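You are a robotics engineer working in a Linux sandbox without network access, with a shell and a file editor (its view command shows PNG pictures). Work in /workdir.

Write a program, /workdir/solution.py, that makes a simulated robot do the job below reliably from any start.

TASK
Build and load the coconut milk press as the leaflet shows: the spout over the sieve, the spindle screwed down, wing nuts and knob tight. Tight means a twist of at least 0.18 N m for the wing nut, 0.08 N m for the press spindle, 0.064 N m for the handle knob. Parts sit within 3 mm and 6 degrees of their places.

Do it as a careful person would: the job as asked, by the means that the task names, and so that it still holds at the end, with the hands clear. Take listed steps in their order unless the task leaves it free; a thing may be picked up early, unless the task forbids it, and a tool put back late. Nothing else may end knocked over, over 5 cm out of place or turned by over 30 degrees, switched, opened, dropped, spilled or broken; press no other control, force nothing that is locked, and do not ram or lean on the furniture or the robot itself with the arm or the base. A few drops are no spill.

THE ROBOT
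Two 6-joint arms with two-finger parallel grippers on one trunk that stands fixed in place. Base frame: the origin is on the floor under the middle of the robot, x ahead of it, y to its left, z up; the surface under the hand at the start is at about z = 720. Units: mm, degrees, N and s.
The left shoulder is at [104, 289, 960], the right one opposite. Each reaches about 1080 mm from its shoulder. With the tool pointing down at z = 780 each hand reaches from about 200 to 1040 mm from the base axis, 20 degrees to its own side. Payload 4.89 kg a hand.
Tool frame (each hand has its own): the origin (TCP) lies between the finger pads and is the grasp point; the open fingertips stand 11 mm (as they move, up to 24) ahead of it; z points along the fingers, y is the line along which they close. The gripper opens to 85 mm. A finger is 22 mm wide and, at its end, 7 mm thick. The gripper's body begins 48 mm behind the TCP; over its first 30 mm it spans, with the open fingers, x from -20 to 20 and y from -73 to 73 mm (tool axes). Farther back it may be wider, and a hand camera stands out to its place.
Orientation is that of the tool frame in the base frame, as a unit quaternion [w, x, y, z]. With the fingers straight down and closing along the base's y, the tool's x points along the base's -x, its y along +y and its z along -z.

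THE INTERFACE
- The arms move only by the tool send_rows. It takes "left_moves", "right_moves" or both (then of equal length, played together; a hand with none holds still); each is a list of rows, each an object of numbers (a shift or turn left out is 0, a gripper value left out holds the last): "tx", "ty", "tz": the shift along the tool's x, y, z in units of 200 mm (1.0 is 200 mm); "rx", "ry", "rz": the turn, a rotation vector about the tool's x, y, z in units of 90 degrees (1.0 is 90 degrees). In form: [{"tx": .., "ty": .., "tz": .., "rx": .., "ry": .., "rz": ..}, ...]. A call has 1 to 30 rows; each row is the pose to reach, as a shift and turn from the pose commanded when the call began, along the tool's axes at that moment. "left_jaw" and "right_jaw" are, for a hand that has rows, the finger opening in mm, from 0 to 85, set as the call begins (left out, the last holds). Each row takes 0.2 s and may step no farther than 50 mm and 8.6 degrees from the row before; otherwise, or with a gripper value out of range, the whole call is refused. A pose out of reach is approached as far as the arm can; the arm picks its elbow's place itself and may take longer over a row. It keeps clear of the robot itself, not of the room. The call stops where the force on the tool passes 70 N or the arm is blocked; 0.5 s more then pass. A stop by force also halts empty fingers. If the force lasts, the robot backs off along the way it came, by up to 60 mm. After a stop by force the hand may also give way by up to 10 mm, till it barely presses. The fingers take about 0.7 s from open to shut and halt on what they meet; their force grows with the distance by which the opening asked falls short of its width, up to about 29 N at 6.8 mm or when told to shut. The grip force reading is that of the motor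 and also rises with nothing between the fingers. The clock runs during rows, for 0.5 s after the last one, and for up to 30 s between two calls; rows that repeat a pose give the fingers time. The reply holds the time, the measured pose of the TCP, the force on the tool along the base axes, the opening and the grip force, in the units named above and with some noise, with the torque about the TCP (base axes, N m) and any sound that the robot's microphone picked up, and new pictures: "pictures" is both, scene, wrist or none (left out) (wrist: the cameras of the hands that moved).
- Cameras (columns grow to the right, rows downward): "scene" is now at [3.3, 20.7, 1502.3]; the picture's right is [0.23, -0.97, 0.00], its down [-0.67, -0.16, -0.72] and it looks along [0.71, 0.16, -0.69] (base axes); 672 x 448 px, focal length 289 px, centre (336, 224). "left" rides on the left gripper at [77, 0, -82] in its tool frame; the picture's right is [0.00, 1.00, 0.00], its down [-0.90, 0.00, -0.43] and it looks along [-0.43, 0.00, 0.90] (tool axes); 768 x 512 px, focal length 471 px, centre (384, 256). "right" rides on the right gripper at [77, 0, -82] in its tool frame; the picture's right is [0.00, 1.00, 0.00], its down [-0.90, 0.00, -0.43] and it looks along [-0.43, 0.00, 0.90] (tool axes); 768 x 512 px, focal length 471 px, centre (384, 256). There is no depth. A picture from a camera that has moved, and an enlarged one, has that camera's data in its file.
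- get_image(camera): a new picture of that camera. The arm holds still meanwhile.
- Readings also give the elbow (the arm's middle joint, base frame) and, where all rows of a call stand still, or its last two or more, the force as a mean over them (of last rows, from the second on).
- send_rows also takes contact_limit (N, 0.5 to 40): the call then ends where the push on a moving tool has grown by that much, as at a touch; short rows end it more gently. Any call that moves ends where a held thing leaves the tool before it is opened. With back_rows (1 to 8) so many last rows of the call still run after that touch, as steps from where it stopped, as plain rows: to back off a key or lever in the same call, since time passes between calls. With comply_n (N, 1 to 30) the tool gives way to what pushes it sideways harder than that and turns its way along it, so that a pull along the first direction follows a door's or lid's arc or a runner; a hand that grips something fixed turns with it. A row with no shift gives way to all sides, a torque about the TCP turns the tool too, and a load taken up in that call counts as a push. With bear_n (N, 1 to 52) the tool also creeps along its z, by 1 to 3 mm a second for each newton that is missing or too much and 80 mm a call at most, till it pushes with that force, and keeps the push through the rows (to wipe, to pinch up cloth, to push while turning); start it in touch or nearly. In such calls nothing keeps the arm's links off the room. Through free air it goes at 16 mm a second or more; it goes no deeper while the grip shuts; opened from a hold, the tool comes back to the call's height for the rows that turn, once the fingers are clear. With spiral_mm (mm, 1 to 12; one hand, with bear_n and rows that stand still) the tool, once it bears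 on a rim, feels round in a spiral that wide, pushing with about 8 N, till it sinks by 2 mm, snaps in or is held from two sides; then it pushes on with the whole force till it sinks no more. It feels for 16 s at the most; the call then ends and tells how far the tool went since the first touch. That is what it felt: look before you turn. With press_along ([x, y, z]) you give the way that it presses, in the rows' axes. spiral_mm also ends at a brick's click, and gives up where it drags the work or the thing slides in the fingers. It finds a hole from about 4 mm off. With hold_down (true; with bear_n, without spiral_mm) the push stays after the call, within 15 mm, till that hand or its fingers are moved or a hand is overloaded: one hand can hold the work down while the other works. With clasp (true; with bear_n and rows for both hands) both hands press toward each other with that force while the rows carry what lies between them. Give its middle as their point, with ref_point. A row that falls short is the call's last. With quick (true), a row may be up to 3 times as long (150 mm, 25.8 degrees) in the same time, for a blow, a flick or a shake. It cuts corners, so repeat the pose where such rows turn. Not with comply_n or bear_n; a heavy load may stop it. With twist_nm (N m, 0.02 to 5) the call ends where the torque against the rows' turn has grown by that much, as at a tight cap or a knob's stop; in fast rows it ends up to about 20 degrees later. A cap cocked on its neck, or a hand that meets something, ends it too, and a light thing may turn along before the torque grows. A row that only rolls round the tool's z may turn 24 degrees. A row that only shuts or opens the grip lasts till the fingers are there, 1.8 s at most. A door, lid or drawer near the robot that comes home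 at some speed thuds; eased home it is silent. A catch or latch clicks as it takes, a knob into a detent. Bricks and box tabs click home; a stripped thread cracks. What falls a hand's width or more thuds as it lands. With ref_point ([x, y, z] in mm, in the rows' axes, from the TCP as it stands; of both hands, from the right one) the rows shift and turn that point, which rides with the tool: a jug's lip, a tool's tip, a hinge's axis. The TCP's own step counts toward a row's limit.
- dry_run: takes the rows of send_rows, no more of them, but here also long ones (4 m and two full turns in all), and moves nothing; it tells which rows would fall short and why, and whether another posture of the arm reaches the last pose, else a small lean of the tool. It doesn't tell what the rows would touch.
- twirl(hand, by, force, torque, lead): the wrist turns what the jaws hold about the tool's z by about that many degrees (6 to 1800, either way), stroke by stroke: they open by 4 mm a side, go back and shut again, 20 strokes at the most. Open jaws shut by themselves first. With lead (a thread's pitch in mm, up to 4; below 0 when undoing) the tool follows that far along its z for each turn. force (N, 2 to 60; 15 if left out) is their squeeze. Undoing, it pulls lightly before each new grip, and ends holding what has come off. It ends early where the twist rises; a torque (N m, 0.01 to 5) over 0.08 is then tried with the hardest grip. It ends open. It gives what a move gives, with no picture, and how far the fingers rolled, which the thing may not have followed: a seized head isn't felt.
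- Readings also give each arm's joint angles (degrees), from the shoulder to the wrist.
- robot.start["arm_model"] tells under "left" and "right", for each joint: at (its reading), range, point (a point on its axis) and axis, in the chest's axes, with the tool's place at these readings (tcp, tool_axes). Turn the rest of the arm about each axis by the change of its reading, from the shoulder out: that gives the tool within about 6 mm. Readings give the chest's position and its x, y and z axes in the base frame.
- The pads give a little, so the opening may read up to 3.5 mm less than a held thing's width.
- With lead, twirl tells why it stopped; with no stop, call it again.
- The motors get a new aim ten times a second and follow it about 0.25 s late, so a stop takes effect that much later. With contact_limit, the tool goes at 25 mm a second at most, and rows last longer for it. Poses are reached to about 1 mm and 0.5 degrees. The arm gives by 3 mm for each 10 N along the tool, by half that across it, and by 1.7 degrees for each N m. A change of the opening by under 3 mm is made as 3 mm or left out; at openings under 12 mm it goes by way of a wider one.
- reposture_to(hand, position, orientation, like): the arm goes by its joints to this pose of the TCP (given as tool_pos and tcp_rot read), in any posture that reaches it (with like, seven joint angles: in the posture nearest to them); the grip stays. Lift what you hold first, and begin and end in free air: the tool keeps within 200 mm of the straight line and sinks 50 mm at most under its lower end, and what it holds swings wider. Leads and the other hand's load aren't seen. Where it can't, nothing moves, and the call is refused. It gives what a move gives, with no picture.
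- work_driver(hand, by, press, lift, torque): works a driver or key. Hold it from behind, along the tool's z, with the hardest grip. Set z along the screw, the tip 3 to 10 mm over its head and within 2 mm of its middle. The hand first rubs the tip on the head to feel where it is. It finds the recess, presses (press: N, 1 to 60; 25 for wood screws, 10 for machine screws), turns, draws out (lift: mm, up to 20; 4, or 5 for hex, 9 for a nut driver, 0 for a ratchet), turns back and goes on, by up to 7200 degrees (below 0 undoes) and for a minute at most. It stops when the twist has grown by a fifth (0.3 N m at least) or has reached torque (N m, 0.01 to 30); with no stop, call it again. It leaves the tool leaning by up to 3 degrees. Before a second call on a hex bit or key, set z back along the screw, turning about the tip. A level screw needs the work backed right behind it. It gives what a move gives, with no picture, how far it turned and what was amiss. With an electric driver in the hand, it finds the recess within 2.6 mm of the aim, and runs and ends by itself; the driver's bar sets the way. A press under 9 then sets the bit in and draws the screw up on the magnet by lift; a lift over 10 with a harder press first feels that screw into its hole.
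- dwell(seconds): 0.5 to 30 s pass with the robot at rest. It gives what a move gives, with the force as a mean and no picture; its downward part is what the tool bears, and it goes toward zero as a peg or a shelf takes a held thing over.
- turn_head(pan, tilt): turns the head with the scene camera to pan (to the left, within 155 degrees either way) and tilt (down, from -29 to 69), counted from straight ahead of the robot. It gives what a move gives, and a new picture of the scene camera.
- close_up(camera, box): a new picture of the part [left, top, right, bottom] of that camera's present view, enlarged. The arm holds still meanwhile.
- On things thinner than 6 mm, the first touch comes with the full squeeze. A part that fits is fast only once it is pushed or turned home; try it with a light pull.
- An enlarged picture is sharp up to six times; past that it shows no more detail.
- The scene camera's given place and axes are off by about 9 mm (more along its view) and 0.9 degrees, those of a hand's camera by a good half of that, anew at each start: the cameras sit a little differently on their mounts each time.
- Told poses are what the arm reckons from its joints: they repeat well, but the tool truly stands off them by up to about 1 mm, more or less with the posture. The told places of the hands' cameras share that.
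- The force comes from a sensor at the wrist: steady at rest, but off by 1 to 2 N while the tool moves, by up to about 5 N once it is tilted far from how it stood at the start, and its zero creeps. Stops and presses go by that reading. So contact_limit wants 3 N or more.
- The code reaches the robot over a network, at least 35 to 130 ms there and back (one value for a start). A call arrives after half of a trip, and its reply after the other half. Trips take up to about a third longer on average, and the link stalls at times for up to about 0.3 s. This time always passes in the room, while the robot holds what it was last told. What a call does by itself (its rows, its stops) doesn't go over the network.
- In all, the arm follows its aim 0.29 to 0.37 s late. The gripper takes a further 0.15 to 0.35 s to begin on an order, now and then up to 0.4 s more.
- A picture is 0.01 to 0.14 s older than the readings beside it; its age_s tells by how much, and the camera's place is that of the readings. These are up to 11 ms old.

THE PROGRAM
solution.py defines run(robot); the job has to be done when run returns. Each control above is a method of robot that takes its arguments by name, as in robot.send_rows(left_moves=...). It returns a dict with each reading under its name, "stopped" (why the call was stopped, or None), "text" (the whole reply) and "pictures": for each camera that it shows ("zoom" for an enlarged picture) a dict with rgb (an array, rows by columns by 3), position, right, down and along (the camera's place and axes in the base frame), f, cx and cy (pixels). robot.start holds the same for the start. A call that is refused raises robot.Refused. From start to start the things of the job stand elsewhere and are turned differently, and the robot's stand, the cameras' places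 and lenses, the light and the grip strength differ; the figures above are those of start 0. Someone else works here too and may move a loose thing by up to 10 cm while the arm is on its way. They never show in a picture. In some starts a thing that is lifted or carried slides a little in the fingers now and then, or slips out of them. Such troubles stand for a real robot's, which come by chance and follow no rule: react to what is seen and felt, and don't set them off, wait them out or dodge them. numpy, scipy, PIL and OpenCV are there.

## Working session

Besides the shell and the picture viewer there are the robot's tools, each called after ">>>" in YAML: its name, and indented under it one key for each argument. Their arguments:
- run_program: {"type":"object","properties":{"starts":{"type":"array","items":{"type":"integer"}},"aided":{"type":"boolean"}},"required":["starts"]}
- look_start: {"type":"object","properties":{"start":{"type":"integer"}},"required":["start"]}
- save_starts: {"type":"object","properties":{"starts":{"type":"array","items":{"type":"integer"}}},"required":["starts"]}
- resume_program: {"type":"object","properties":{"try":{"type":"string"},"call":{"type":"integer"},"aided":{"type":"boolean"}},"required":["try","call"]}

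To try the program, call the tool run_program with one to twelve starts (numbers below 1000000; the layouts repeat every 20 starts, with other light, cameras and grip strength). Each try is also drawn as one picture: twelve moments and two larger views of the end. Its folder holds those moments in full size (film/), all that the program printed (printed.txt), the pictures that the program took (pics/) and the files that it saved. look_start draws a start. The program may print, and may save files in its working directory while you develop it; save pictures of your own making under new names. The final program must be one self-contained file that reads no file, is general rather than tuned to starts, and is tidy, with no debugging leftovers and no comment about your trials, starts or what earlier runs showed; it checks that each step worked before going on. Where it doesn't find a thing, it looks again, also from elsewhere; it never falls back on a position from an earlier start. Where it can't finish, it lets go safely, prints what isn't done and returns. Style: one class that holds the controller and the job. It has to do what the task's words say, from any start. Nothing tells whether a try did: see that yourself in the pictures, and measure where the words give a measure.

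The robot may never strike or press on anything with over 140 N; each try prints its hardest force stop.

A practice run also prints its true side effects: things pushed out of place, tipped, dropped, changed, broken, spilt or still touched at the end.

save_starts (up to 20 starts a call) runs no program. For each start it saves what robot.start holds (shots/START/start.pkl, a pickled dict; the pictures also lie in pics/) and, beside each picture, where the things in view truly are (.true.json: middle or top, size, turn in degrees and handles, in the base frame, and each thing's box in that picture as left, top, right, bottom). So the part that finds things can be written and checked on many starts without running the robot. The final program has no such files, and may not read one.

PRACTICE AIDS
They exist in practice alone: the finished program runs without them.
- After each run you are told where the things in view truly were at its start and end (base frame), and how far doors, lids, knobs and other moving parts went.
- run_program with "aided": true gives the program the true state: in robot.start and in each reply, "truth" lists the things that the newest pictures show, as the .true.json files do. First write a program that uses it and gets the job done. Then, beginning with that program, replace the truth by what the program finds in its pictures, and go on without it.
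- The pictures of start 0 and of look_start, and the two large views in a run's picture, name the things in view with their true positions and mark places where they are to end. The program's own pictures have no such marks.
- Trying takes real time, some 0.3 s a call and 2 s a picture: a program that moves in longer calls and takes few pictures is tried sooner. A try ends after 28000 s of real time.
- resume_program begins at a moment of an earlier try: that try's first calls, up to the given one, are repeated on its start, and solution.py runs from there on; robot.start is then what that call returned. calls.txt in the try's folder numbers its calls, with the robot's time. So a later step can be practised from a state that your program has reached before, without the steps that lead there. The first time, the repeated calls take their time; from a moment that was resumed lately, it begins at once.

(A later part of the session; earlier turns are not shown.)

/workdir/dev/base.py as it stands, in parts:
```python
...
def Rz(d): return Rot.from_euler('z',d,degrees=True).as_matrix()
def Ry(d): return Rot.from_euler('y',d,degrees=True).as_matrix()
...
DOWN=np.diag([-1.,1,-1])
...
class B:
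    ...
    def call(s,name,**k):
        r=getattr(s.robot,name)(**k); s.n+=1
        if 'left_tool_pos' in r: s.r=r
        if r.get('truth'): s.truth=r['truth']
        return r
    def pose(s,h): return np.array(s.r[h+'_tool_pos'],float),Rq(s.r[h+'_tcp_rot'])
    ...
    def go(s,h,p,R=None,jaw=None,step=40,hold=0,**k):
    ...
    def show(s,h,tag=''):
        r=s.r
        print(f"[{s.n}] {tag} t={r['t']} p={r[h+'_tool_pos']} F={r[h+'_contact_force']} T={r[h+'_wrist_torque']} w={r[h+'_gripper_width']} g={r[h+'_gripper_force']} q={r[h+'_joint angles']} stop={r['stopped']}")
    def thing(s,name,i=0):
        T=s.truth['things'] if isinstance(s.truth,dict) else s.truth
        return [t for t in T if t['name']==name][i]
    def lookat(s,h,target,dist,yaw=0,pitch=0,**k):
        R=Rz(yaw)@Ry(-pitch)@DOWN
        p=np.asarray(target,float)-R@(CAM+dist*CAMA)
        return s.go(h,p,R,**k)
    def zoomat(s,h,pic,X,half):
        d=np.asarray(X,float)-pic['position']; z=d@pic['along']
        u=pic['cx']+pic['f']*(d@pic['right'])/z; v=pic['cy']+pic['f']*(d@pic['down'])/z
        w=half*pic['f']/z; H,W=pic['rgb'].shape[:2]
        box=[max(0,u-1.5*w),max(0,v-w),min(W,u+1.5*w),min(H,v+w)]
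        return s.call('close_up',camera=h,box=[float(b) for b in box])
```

>>> run_program:
  starts: [0]
  aided: true

```text
start 0: the program ran to its end; ended at 6 s after 5 calls; force stops 0; side effects: none; picture: runs/004_start0/film.png
truly, at the start (base frame, mm): press stand middle [790.0, 154.0, 817.0], turned -176.0 degrees; catch beaker middle [698.0, 368.0, 742.0], turned -76.0 degrees; milk sieve middle [785.0, 389.0, 734.0], turned -76.0 degrees; drip pan middle [811.0, 545.0, 737.0], turned -76.0 degrees; strainer dish middle [869.0, 426.0, 733.0], turned -76.0 degrees; press cylinder middle [665.0, 530.0, 757.0], turned -76.0 degrees; coconut bundle middle [722.0, 456.0, 742.0], turned -76.0 degrees; wooden plunger middle [652.0, -54.0, 744.0], turned -86.0 degrees; cross beam middle [851.0, -117.0, 732.0], turned -86.0 degrees; turning handle middle [789.0, -166.0, 729.0], turned -86.0 degrees; wing nut middle [738.0, -245.0, 734.0], turned -155.0 degrees; wing nut middle [669.0, -153.0, 734.0], turned -156.0 degrees; press spindle middle [736.0, -39.0, 765.0], turned -86.0 degrees; handle knob middle [626.0, -219.0, 733.0], turned 118.0 degrees; teal spindle tray middle [746.0, -123.0, 733.0], turned -86.0 degrees; teal press tray middle [769.0, 473.0, 726.0], turned -76.0 degrees
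truly, at the end (base frame, mm): press stand middle [790.0, 154.0, 817.0], turned -176.0 degrees; catch beaker middle [698.0, 368.0, 742.0], turned -76.0 degrees; milk sieve middle [785.0, 389.0, 734.0], turned -76.0 degrees; drip pan middle [811.0, 545.0, 737.0], turned -76.0 degrees; strainer dish middle [869.0, 426.0, 733.0], turned -76.0 degrees; press cylinder middle [665.0, 530.0, 757.0], turned -76.0 degrees; coconut bundle middle [722.0, 456.0, 742.0], turned -76.0 degrees; wooden plunger middle [652.0, -54.0, 744.0], turned -86.0 degrees; cross beam middle [851.0, -117.0, 732.0], turned -86.0 degrees; turning handle middle [789.0, -166.0, 729.0], turned -86.0 degrees; wing nut middle [738.0, -245.0, 734.0], turned -155.0 degrees; wing nut middle [669.0, -153.0, 734.0], turned -156.0 degrees; press spindle middle [736.0, -39.0, 765.0], turned -86.0 degrees; handle knob middle [626.0, -219.0, 733.0], turned 118.0 degrees; press leaflet middle [1098.0, 108.0, 853.0], turned -88.0 degrees; teal press tray middle [769.0, 473.0, 726.0], turned -76.0 degrees
<class 'list'> [{'name': 'press stand', 'centre': [790.0, 154.0, 817.0], 'size': [230.0, 200.0, 195.0], 'yaw': -176.0, 'tilt': 0, 'foot_top_z': [720.0, 915.0]}, {'name': 'catch beaker', 'centre': [698.0, 368.0, 742.0], 'size': [55.0, 55.0, 36.0], 'yaw': -76.0, 'tilt': 0, 'foot_top_z': [724.0, 760.0]}, {'name': 'mi
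t: 2.2
left_tool_pos: [614.1, 465.6, 1075.6]
left_tcp_rot: [0.0, 0.0, 1.0, 0.0]
left_contact_force: [-0.2, 0.5, 0.4]
left_wrist_torque: [-0.07, -0.03, 0.01]
left_gripper_width: 85.2
left_gripper_force: 0.0
left_joint angles: [-18.7, 7.1, 0.0, 92.3, 99.4, 90.0, -18.7]
left_elbow: [111.8, 429.9, 1382.2]
right_tool_pos: [560.3, -300.0, 1100.4]
right_tcp_rot: [0.001, 0.0, 1.0, 0.002]
right_contact_force: [-0.2, 0.1, 0.0]
right_wrist_torque: [-0.05, -0.02, -0.01]
right_gripper_width: 85.2
right_gripper_force: 0.0
right_joint angles: [-1.7, 0.9, 0.0, 95.4, 96.3, 89.8, -1.7]
right_elbow: [67.1, -413.0, 1385.0]
right joints allow a turn about the tool's z of: [170.0, -170.0]
chest position: [0.0, -0.0, 959.8]
chest axes: [[1.0, -0.0001, 0.0], [0.0001, 1.0, 0.0], [0.0, 0.0, 1.0]]
head pan, tilt: [13.0, 43.6]
dict_keys(['stopped', 'text', 't', 'left_tool_pos', 'left_tcp_rot', 'left_contact_force', 'left_wrist_torque', 'left_gripper_width', 'left_gripper_force', 'left_joint angles', 'left_elbow', 'right_tool_pos', 'right_tcp_rot', 'right_contact_force', 'right_wrist_torque', 'right_gripper_width', 'right_gripper_force', 'right_joint angles', 'right_elbow', "right joints allow a turn about the tool's z of", 'chest position', 'chest axes', 'head pan, tilt', 'truth', 'pictures'])
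taken
```

```bash
cd /workdir; ls runs/004_start0/pics
```

```text
000_left.json
000_left.png
000_right.json
000_right.png
000_scene.json
000_scene.png
002_zoom.json
002_zoom.png
006_left.json
006_left.png
```

View /workdir/runs/004_start0/pics/002_zoom.png

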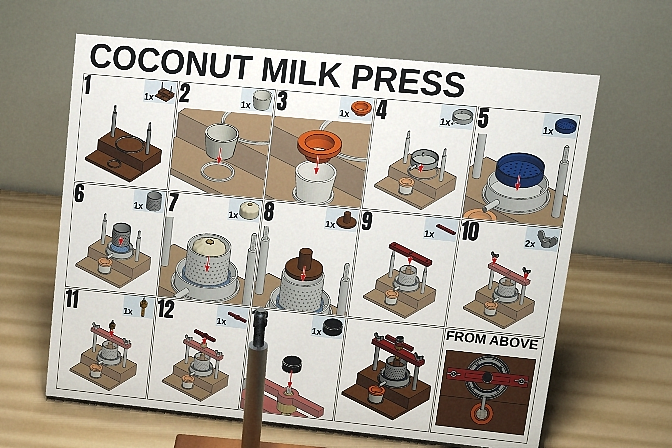

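View /workdir/runs/004_start0/pics/005_left.png

```text
The path /workdir/runs/004_start0/pics/005_left.png does not exist. Please provide a valid path.
```

View /workdir/runs/004_start0/pics/006_left.png

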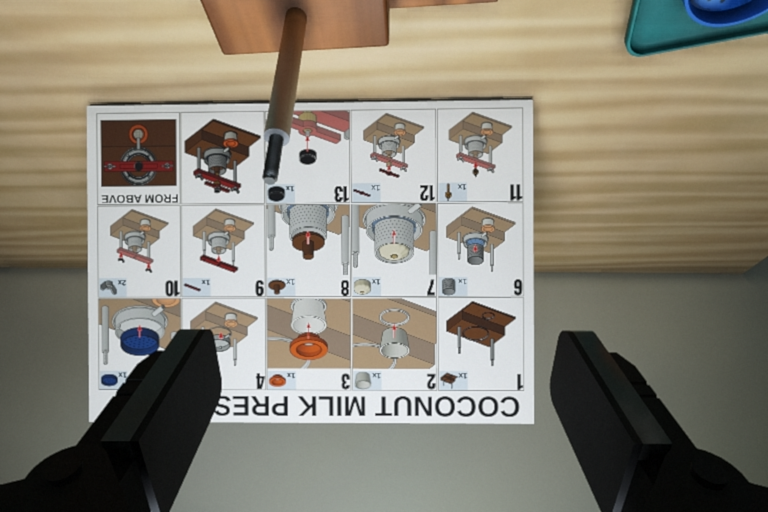

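```bash
cd /workdir; cat > dev/p1.py <<'E'
import pickle
def run(robot):
    b=B(robot)
    out={}
    def keep(n,r):
        for k,v in r['pictures'].items(): out[n]=v
        return out[n]
    r=b.go('right',[560,-300,1100])
    r=b.go('left',[650,300,1100])
    r=b.go('left',[800,120,1060],Ry(-30)@DOWN,jaw=85)
    p=keep('leaf',b.call('get_image',camera='left'))
    # leaflet cells
    c=np.array([1098,108,853.])
    for i,(dy,dz) in enumerate([(110,45),(-20,45),(-110,45),(110,-25),(-20,-25),(-110,-25),(110,-90),(-20,-90),(-110,-90)]):
        keep(f'leaf{i}',b.zoomat('left',p,c+[dz*0.3,dy,dz],52))
    b.go('left',[700,300,1100],DOWN)
    for n in ['catch beaker','milk sieve','drip pan','strainer dish','press cylinder','coconut bundle']:
        t=b.thing(n)
        for j,(pitch,dist) in enumerate([(-20,300),(35,300)]):
            b.lookat('left',t['centre'],dist,0,pitch)
            p=keep(f'{n}_{j}_w',b.call('get_image',camera='left'))
            keep(f'{n}_{j}',b.zoomat('left',p,t['centre'],0.5*max(t['size'])+8))
    b.go('left',[600,500,1050],DOWN)
    for n,i in [('wooden plunger',0),('cross beam',0),('turning handle',0),('wing nut',0),('wing nut',1),('press spindle',0),('handle knob',0)]:
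        t=b.thing(n,i)
        for j,(pitch,dist) in enumerate([(-20,300),(35,300)]):
            b.lookat('right',t['centre'],dist,0,pitch)
            p=keep(f'{n}{i}_{j}_w',b.call('get_image',camera='right'))
            keep(f'{n}{i}_{j}',b.zoomat('right',p,t['centre'],0.4*max(t['size'])+14))
    pickle.dump(out,open('views.pkl','wb'))
E
cat dev/base.py dev/p1.py > solution.py
```

```text
(no output)
```

>>> run_program:
  starts: [0]
  aided: true

```text
start 0: the program ran to its end; ended at 79 s after 93 calls; force stops 0; side effects: none; picture: runs/005_start0/film.png
truly, at the start (base frame, mm): press stand middle [790.0, 154.0, 817.0], turned -176.0 degrees; catch beaker middle [698.0, 368.0, 742.0], turned -76.0 degrees; milk sieve middle [785.0, 389.0, 734.0], turned -76.0 degrees; drip pan middle [811.0, 545.0, 737.0], turned -76.0 degrees; strainer dish middle [869.0, 426.0, 733.0], turned -76.0 degrees; press cylinder middle [665.0, 530.0, 757.0], turned -76.0 degrees; coconut bundle middle [722.0, 456.0, 742.0], turned -76.0 degrees; wooden plunger middle [652.0, -54.0, 744.0], turned -86.0 degrees; cross beam middle [851.0, -117.0, 732.0], turned -86.0 degrees; turning handle middle [789.0, -166.0, 729.0], turned -86.0 degrees; wing nut middle [738.0, -245.0, 734.0], turned -155.0 degrees; wing nut middle [669.0, -153.0, 734.0], turned -156.0 degrees; press spindle middle [736.0, -39.0, 765.0], turned -86.0 degrees; handle knob middle [626.0, -219.0, 733.0], turned 118.0 degrees; teal spindle tray middle [746.0, -123.0, 733.0], turned -86.0 degrees; teal press tray middle [769.0, 473.0, 726.0], turned -76.0 degrees
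truly, at the end (base frame, mm): press stand middle [790.0, 154.0, 817.0], turned -176.0 degrees; catch beaker middle [698.0, 368.0, 742.0], turned -76.0 degrees; milk sieve middle [785.0, 389.0, 734.0], turned -76.0 degrees; drip pan middle [811.0, 545.0, 737.0], turned -76.0 degrees; strainer dish middle [869.0, 426.0, 733.0], turned -76.0 degrees; press cylinder middle [665.0, 530.0, 757.0], turned -76.0 degrees; coconut bundle middle [722.0, 456.0, 742.0], turned -76.0 degrees; wooden plunger middle [652.0, -54.0, 744.0], turned -86.0 degrees; cross beam middle [851.0, -117.0, 732.0], turned -86.0 degrees; turning handle middle [789.0, -166.0, 729.0], turned -86.0 degrees; wing nut middle [738.0, -245.0, 734.0], turned -155.0 degrees; wing nut middle [669.0, -153.0, 734.0], turned -156.0 degrees; press spindle middle [736.0, -39.0, 765.0], turned -86.0 degrees; handle knob middle [626.0, -219.0, 733.0], turned 118.0 degrees; teal spindle tray middle [746.0, -123.0, 733.0], turned -86.0 degrees; teal press tray middle [769.0, 473.0, 726.0], turned -76.0 degrees
```

```bash
cd /workdir; ls runs/005_start0; cat > dev/mont.py <<'E'
import numpy as np, cv2
from PIL import Image
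def mont(ims,cols,path,w=None):
    if w: ims=[cv2.resize(i,(w,int(w*i.shape[0]/i.shape[1])),interpolation=cv2.INTER_AREA if w<i.shape[1] else cv2.INTER_CUBIC) for i in ims]
    H=max(i.shape[0] for i in ims); W=max(i.shape[1] for i in ims)
    rows=(len(ims)+cols-1)//cols
    M=np.zeros((rows*H,cols*W,3),np.uint8)
    for k,i in enumerate(ims):
        if i.ndim==2: i=np.dstack([i]*3)
        M[k//cols*H:k//cols*H+i.shape[0],k%cols*W:k%cols*W+i.shape[1]]=i
    Image.fromarray(M).save(path)
E
mkdir -p v; cd dev; python3 -c "
import pickle,numpy as np
from mont import *
o=pickle.load(open('../runs/005_start0/views.pkl','rb'))
print({k:v['rgb'].shape for k,v in o.items()})
f=lambda k:o[k]['rgb'][::-1,::-1]
mont([f(f'leaf{i}') for i in range(9)],3,'../v/leaf.png',w=600)
mont([f(f'{n}_{j}') for n in ['catch beaker','milk sieve','drip pan'] for j in (0,1)],2,'../v/a.png',w=640)
mont([f(f'{n}_{j}') for n in ['strainer dish','press cylinder','coconut bundle'] for j in (0,1)],2,'../v/b.png',w=640)
mont([f(f'{n}_{j}') for n in ['wooden plunger0','cross beam0','turning handle0'] for j in (0,1)],2,'../v/c.png',w=640)
mont([f(f'{n}_{j}') for n in ['wing nut1','press spindle0','handle knob0'] for j in (0,1)],2,'../v/d.png',w=640)
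"
```

```text
calls.txt
film
film.png
pics
printed.txt
solution.py
views.pkl
{'leaf': (512, 768, 3), 'leaf0': (512, 768, 3), 'leaf1': (512, 768, 3), 'leaf2': (512, 768, 3), 'leaf3': (512, 768, 3), 'leaf4': (512, 768, 3), 'leaf5': (512, 768, 3), 'leaf6': (512, 768, 3), 'leaf7': (512, 768, 3), 'leaf8': (512, 768, 3), 'catch beaker_0_w': (512, 768, 3), 'catch beaker_0': (512, 768, 3), 'catch beaker_1_w': (512, 768, 3), 'catch beaker_1': (512, 768, 3), 'milk sieve_0_w': (512, 768, 3), 'milk sieve_0': (512, 768, 3), 'milk sieve_1_w': (512, 768, 3), 'milk sieve_1': (512, 768, 3), 'drip pan_0_w': (512, 768, 3), 'drip pan_0': (512, 768, 3), 'drip pan_1_w': (512, 768, 3), 'drip pan_1': (512, 768, 3), 'strainer dish_0_w': (512, 768, 3), 'strainer dish_0': (512, 768, 3), 'strainer dish_1_w': (512, 768, 3), 'strainer dish_1': (512, 768, 3), 'press cylinder_0_w': (512, 768, 3), 'press cylinder_0': (512, 768, 3), 'press cylinder_1_w': (512, 768, 3), 'press cylinder_1': (512, 768, 3), 'coconut bundle_0_w': (512, 768, 3), 'coconut bundle_0': (512, 768, 3), 'coconut bundle_1_w': (512, 768, 3), 'coconut bundle_1': (512, 768, 3), 'wooden plunger0_0_w': (512, 768, 3), 'wooden plunger0_0': (512, 768, 3), 'wooden plunger0_1_w': (512, 768, 3), 'wooden plunger0_1': (512, 768, 3), 'cross beam0_0_w': (512, 768, 3), 'cross beam0_0': (512, 768, 3), 'cross beam0_1_w': (512, 768, 3), 'cross beam0_1': (512, 768, 3), 'turning handle0_0_w': (512, 768, 3), 'turning handle0_0': (512, 768, 3), 'turning handle0_1_w': (512, 768, 3), 'turning handle0_1': (512, 768, 3), 'wing nut0_0_w': (512, 768, 3), 'wing nut0_0': (512, 768, 3), 'wing nut0_1_w': (512, 768, 3), 'wing nut0_1': (512, 768, 3), 'wing nut1_0_w': (512, 768, 3), 'wing nut1_0': (512, 768, 3), 'wing nut1_1_w': (512, 768, 3), 'wing nut1_1': (512, 768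, 3), 'press spindle0_0_w': (512, 768, 3), 'press spindle0_0': (512, 768, 3), 'press spindle0_1_w': (512, 768, 3), 'press spindle0_1': (512, 768, 3), 'handle knob0_0_w': (512, 768, 3), 'handle knob0_0': (512, 768, 3), 'handle knob0_1_w': (512, 768, 3), 'handle knob0_1': (512, 768, 3)}
```

View /workdir/v/leaf.png

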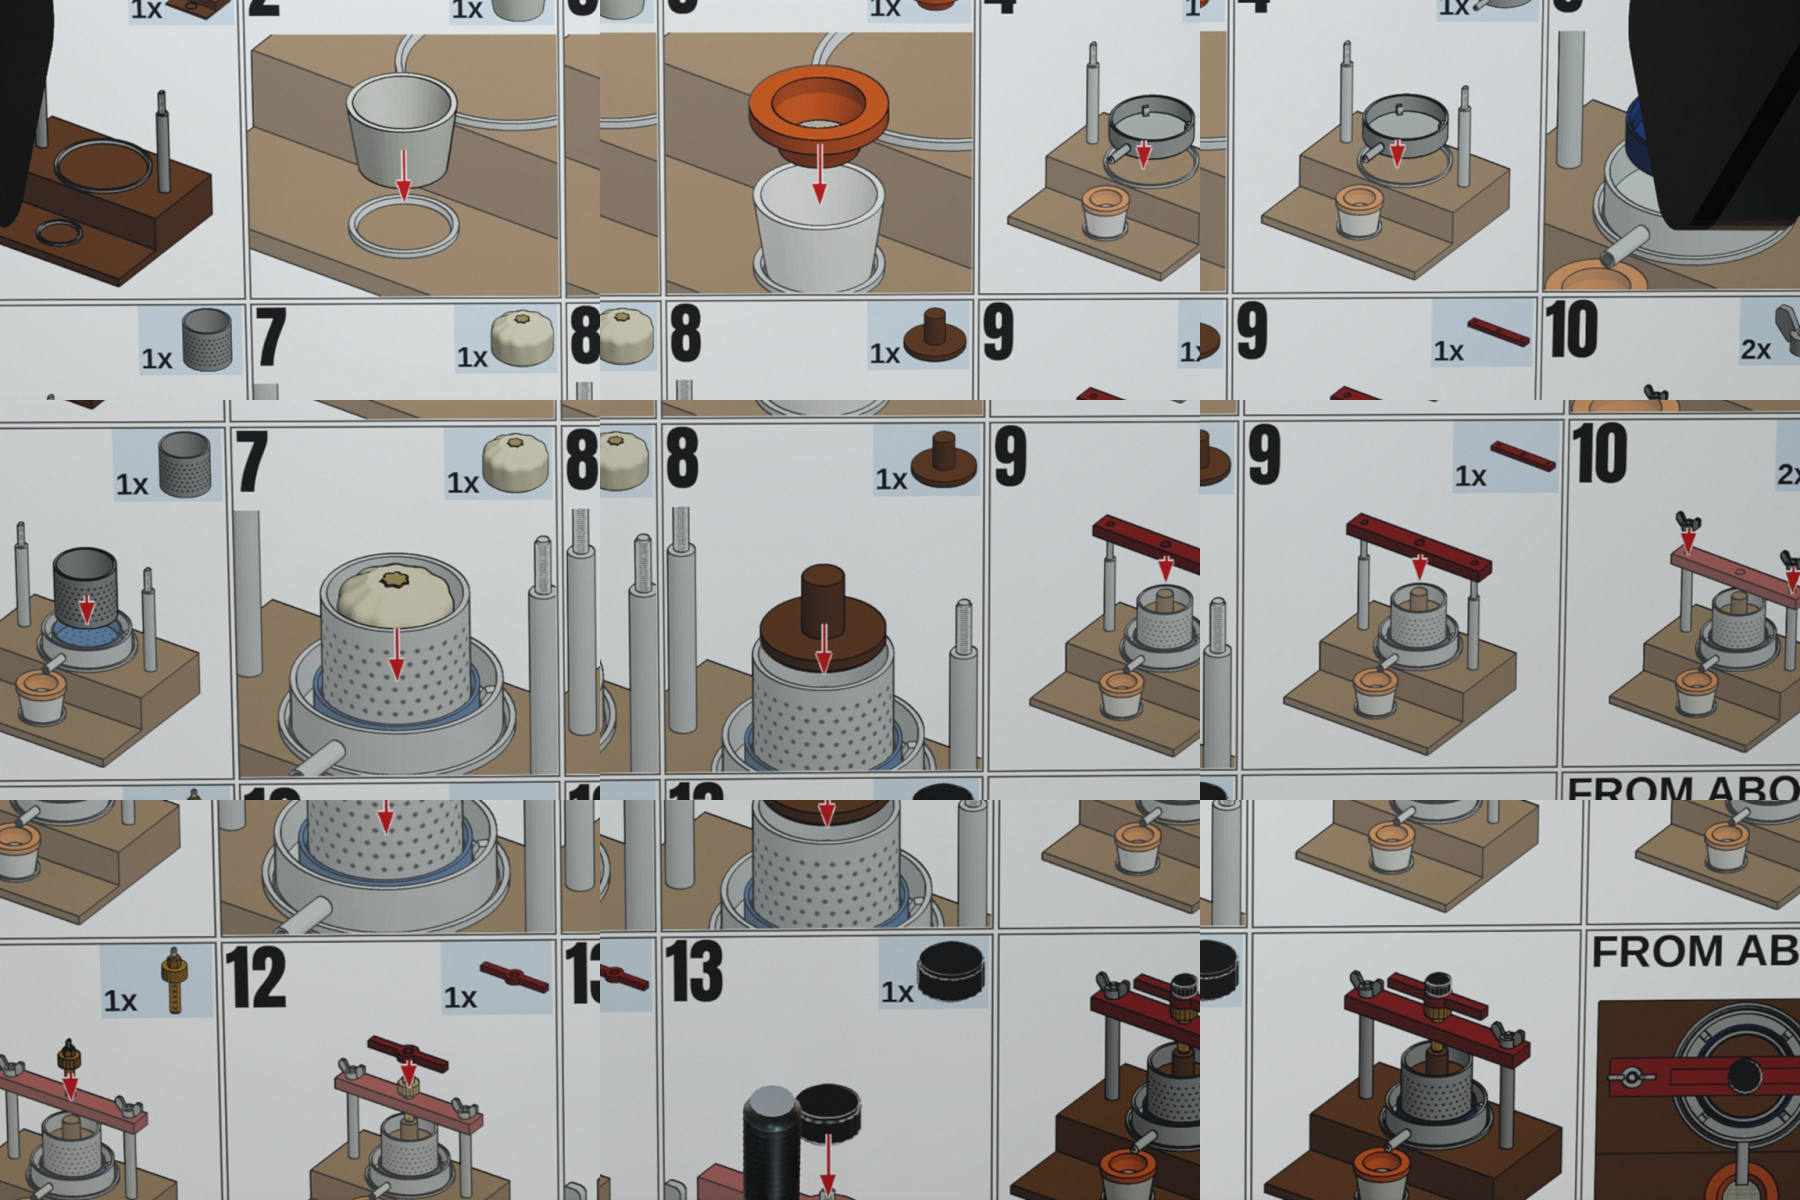

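View /workdir/v/a.png

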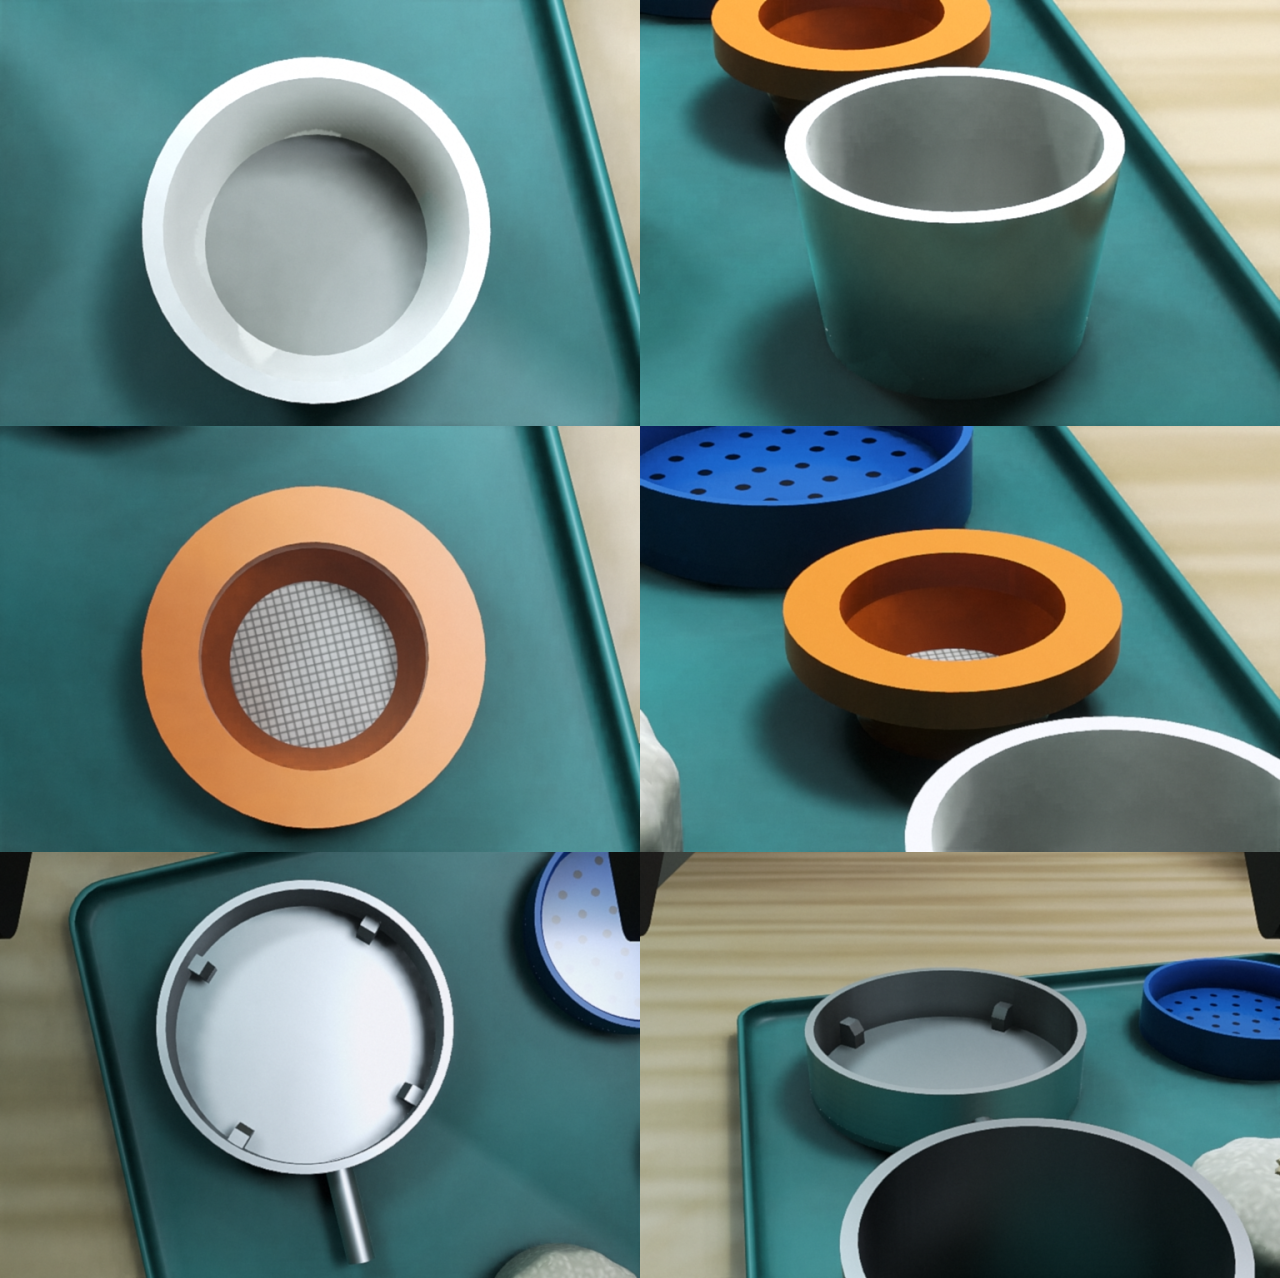

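View /workdir/v/b.png

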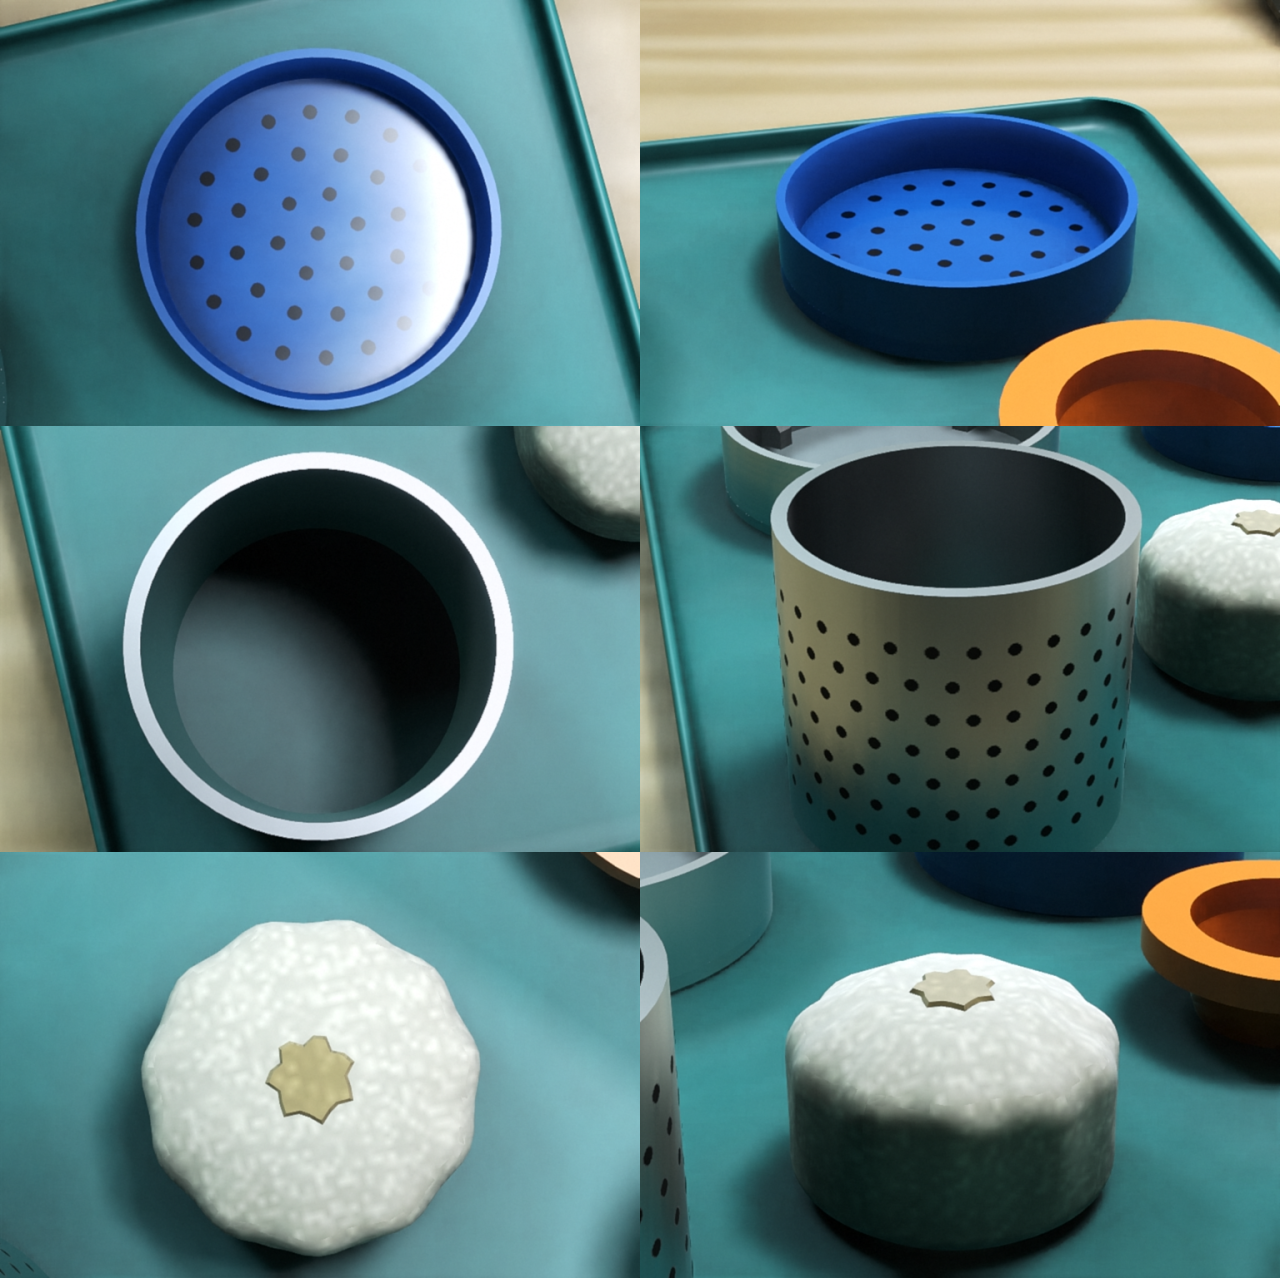

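View /workdir/v/c.png

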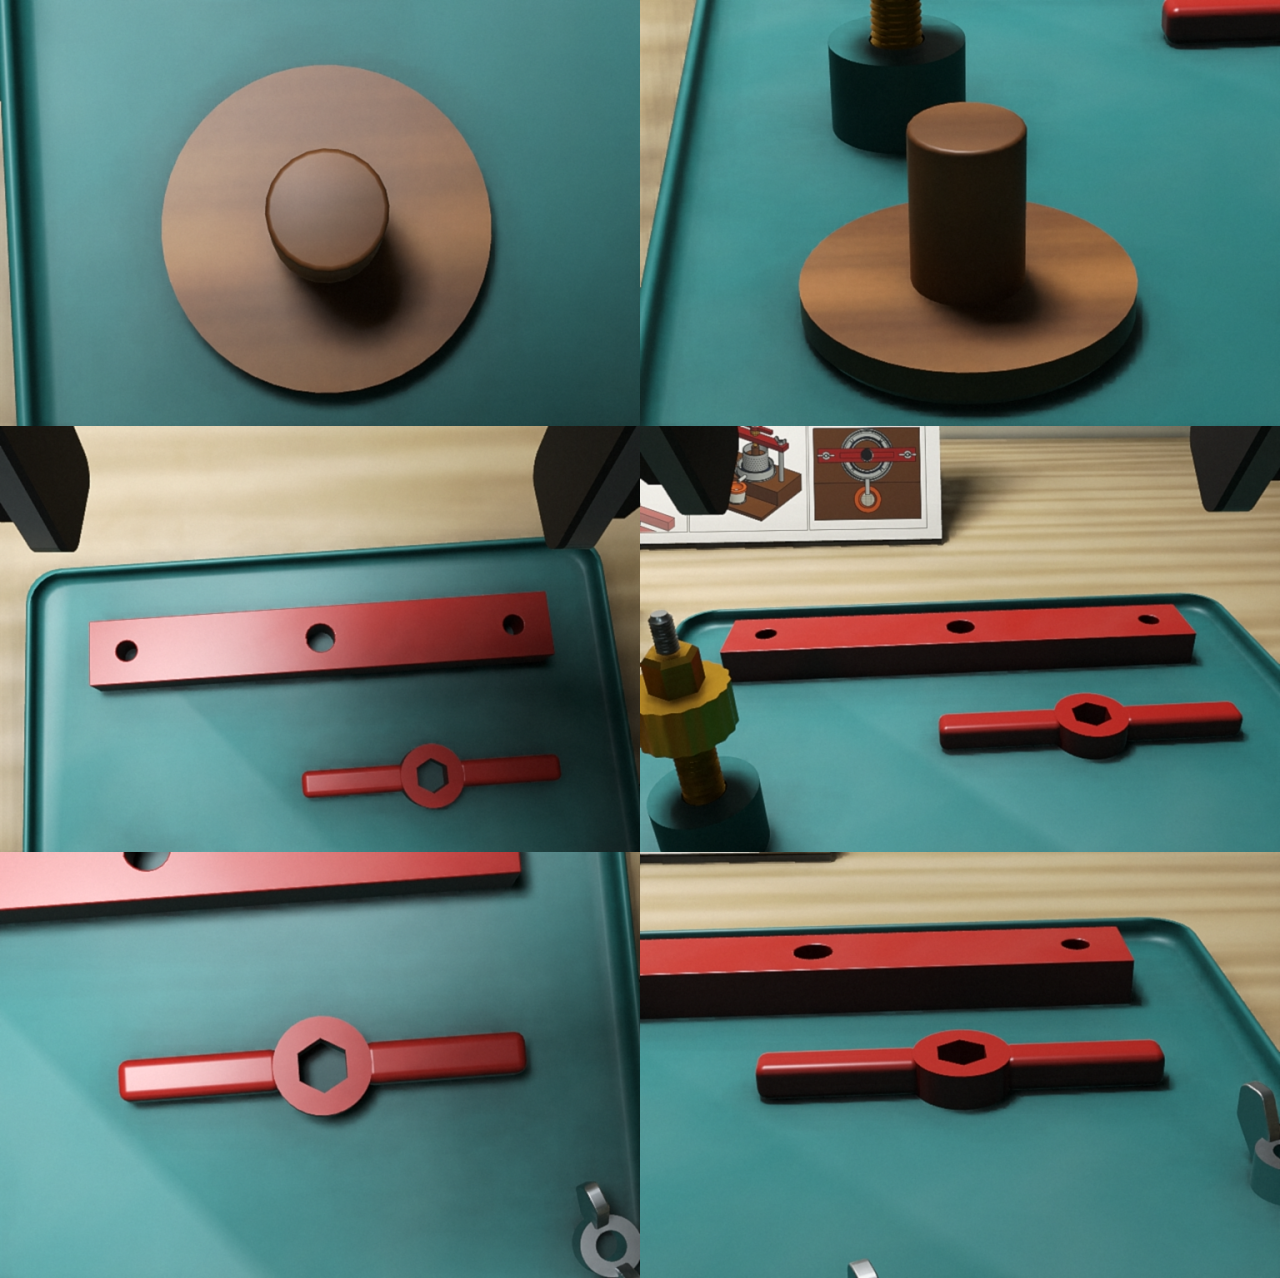

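View /workdir/v/d.png

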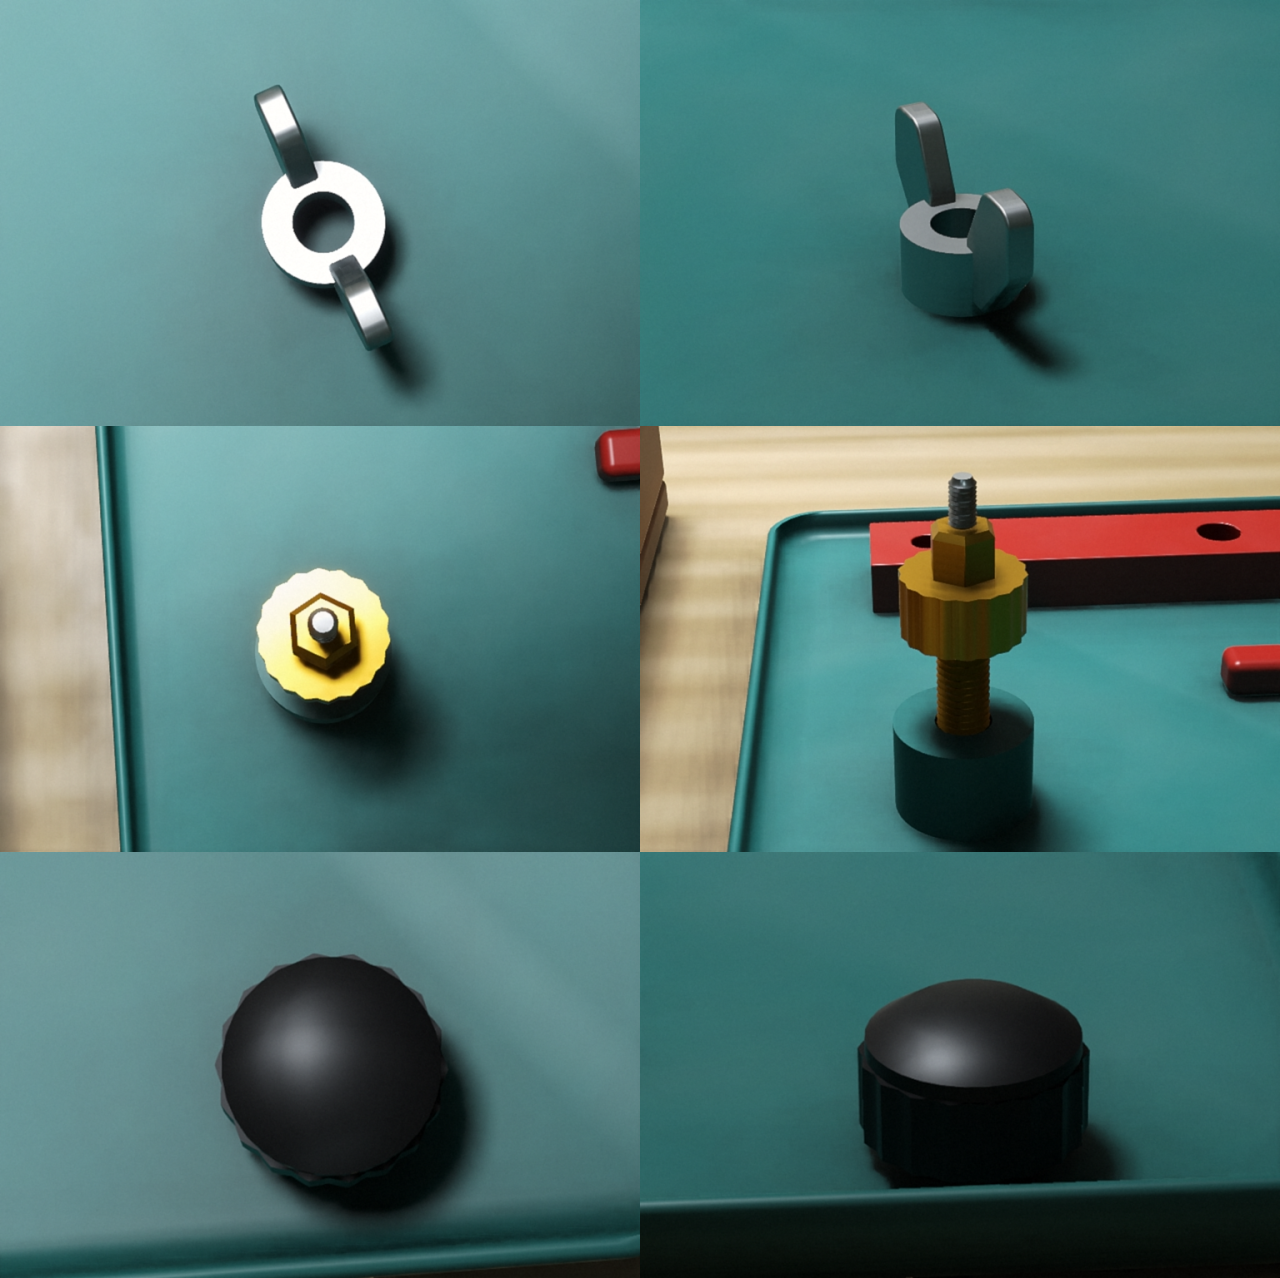

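```bash
cd /workdir; cat > dev/p1.py <<'E'
import pickle
def run(robot):
    b=B(robot)
    out={}
    def keep(n,r,h):
        for k,v in r['pictures'].items():
            v=dict(v); v['pose']=b.pose(h); v['q']=b.r[h+'_joint angles']; out[n]=v
        return out[n]
    r=b.go('right',[560,-300,1100])
    r=b.go('left',[650,300,1100])
    c=np.array([790,130,800.])
    for i,(yaw,pitch,dist) in enumerate([(0,-20,380),(60,-15,380),(-60,-15,380),(-120,-20,380),(0,25,380),(-60,25,400),(-30,0,330)]):
        b.lookat('left',c,dist,yaw,pitch,hold=2); b.show('left')
        p=keep(f's{i}',b.call('get_image',camera='left'),'left')
        keep(f's{i}z',b.zoomat('left',p,[790,125,775],70),'left')
        keep(f's{i}a',b.zoomat('left',p,[702,118,900],25),'left')
        keep(f's{i}b',b.zoomat('left',p,[878,130,900],25),'left')
        keep(f's{i}c',b.zoomat('left',p,[785,210,730],40),'left')
    b.go('left',[600,200,1100],DOWN)
    # fingers of the right hand seen by the left camera
    b.go('right',[560,-200,1000],Rz(90)@DOWN)
    b.lookat('left',[560,-200,1010],330,-90,55)
    b.show('left')
    for w in (85,56,22,4):
        b.go('right',[560,-200,1000],Rz(90)@DOWN,jaw=w,hold=4); b.show('right')
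        p=keep(f'f{w}w',b.call('get_image',camera='left'),'left')
        keep(f'f{w}',b.zoomat('left',p,[560,-200,1015],55),'left')
        out[f'f{w}']['other']=b.pose('right')
        keep(f'own{w}',b.call('get_image',camera='right'),'right')
    b.go('left',[560,300,1100],DOWN)
    b.go('right',[600,-400,900],DOWN)
    for w in (85,70,56,40,25,12,0):
        b.go('right',[640,-400,756],DOWN,jaw=w,hold=5); b.show('right')
        r=b.go('right',[640,-400,725],DOWN,step=1.5,contact_limit=4); b.show('right',f'touch {w}')
        if w==85: print(r['text'])
        r=b.call('dwell',seconds=0.5); b.show('right','dwell')
        b.go('right',[640,-400,756],DOWN)
    pickle.dump(out,open('views.pkl','wb'))
E
cat dev/base.py dev/p1.py > solution.py
```

```text
(no output)
```

>>> run_program:
  starts: [0]
  aided: true

```text
start 0: the program ran to its end; ended at 99 s after 93 calls; force stops 0; side effects: none; picture: runs/006_start0/film.png
truly, at the start (base frame, mm): press stand middle [790.0, 154.0, 817.0], turned -176.0 degrees; catch beaker middle [698.0, 368.0, 742.0], turned -76.0 degrees; milk sieve middle [785.0, 389.0, 734.0], turned -76.0 degrees; drip pan middle [811.0, 545.0, 737.0], turned -76.0 degrees; strainer dish middle [869.0, 426.0, 733.0], turned -76.0 degrees; press cylinder middle [665.0, 530.0, 757.0], turned -76.0 degrees; coconut bundle middle [722.0, 456.0, 742.0], turned -76.0 degrees; wooden plunger middle [652.0, -54.0, 744.0], turned -86.0 degrees; cross beam middle [851.0, -117.0, 732.0], turned -86.0 degrees; turning handle middle [789.0, -166.0, 729.0], turned -86.0 degrees; wing nut middle [738.0, -245.0, 734.0], turned -155.0 degrees; wing nut middle [669.0, -153.0, 734.0], turned -156.0 degrees; press spindle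 middle [736.0, -39.0, 765.0], turned -86.0 degrees; handle knob middle [626.0, -219.0, 733.0], turned 118.0 degrees; teal spindle tray middle [746.0, -123.0, 733.0], turned -86.0 degrees; teal press tray middle [769.0, 473.0, 726.0], turned -76.0 degrees
truly, at the end (base frame, mm): press stand middle [790.0, 154.0, 817.0], turned -176.0 degrees; catch beaker middle [698.0, 368.0, 742.0], turned -76.0 degrees; milk sieve middle [785.0, 389.0, 734.0], turned -76.0 degrees; drip pan middle [811.0, 545.0, 737.0], turned -76.0 degrees; strainer dish middle [869.0, 426.0, 733.0], turned -76.0 degrees; press cylinder middle [665.0, 530.0, 757.0], turned -76.0 degrees; coconut bundle middle [722.0, 456.0, 742.0], turned -76.0 degrees; wooden plunger middle [652.0, -54.0, 744.0], turned -86.0 degrees; cross beam middle [851.0, -117.0, 732.0], turned -86.0 degrees; turning handle middle [789.0, -166.0, 729.0], turned -86.0 degrees; wing nut middle [738.0, -245.0, 734.0], turned -155.0 degrees; wing nut middle [669.0, -153.0, 734.0], turned -156.0 degrees; press spindle middle [736.0, -39.0, 765.0], turned -86.0 degrees; handle knob middle [626.0, -219.0, 733.0], turned 118.0 degrees; teal spindle tray middle [746.0, -123.0, 733.0], turned -86.0 degrees
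.0, -11.4] stop=None
[78]  t=74.0 p=[640.0, -399.3, 755.7] F=[0.1, -0.4, -0.2] T=[0.05, -0.01, -0.02] w=40.0 g=0.1 q=[-11.3, 33.4, 0.0, 110.6, 144.1, 90.0, -11.3] stop=None
[79] touch 40 t=76.9 p=[639.4, -399.3, 742.7] F=[0.0, 0.0, 0.7] T=[0.0, 0.01, 0.0] w=40.0 g=0.0 q=[-11.3, 34.9, 0.0, 110.8, 145.8, 90.0, -11.3] stop=stopped in row 11 (right hand): the force on the tool changed by as much as was asked; the commanded pose now lies on the row's line, as far along as the tool got
[80] dwell t=78.0 p=[639.4, -399.3, 742.7] F=[0.1, 0.2, 0.9] T=[-0.03, 0.01, 0.0] w=40.0 g=0.0 q=[-11.3, 34.9, 0.0, 110.8, 145.8, 90.0, -11.3] stop=None
[82]  t=80.9 p=[640.5, -400.6, 756.1] F=[0.2, -0.2, -0.4] T=[0.03, 0.02, -0.02] w=24.8 g=0.1 q=[-11.4, 33.4, 0.0, 110.5, 144.0, 90.0, -11.4] stop=None
[83] touch 25 t=83.5 p=[640.4, -399.8, 743.9] F=[-0.3, 0.3, 0.5] T=[-0.06, -0.04, 0.01] w=24.8 g=0.1 q=[-11.3, 34.9, 0.0, 110.3, 144.8, 90.2, -11.2] stop=stopped in row 10 (right hand): the force on the tool changed by as much as was asked; the commanded pose now lies on the row's line, as far along as the tool got
[84] dwell t=84.7 p=[640.4, -399.8, 744.0] F=[-0.1, 0.1, 0.4] T=[-0.02, -0.03, 0.01] w=24.8 g=0.0 q=[-11.2, 34.9, 0.0, 110.3, 144.8, 90.2, -11.2] stop=None
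[86]  t=87.6 p=[640.0, -399.7, 756.6] F=[0.2, 0.0, 0.0] T=[-0.01, 0.03, -0.04] w=12.0 g=0.0 q=[-11.4, 33.3, 0.0, 110.6, 144.0, 90.0, -11.3] stop=None
[87] touch 12 t=90.4 p=[640.4, -399.8, 744.5] F=[0.2, 0.1, 0.7] T=[-0.02, -0.01, 0.0] w=12.0 g=0.0 q=[-11.4, 34.8, 0.0, 110.7, 145.5, 90.0, -11.3] stop=stopped in row 11 (right hand): the force on the tool changed by as much as was asked; the commanded pose now lies on the row's line, as far along as the tool got
[88] dwell t=91.5 p=[640.4, -399.8, 744.5] F=[0.1, 0.0, 0.6] T=[-0.01, 0.02, 0.0] w=12.0 g=0.0 q=[-11.4, 34.7, 0.0, 110.7, 145.6, 90.0, -11.3] stop=None
[90]  t=94.5 p=[640.3, -400.7, 755.6] F=[-0.1, -0.3, -0.2] T=[0.02, -0.01, -0.01] w=0.0 g=23.4 q=[-11.5, 33.4, 0.0, 110.6, 144.1, 90.0, -11.4] stop=None
[91] touch 0 t=97.2 p=[640.0, -400.3, 744.1] F=[-0.2, 0.3, 0.7] T=[-0.05, -0.03, 0.0] w=0.0 g=23.6 q=[-11.5, 34.8, 0.0, 110.5, 145.0, 89.8, -11.5] stop=stopped in row 11 (right hand): the force on the tool changed by as much as was asked; the commanded pose now lies on the row's line, as far along as the tool got
[92] dwell t=98.3 p=[640.0, -400.3, 744.1] F=[0.1, 0.0, 0.5] T=[-0.01, 0.0, 0.0] w=0.0 g=23.5 q=[-11.5, 34.8, 0.0, 110.5, 144.9, 89.8, -11.5] stop=None
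```

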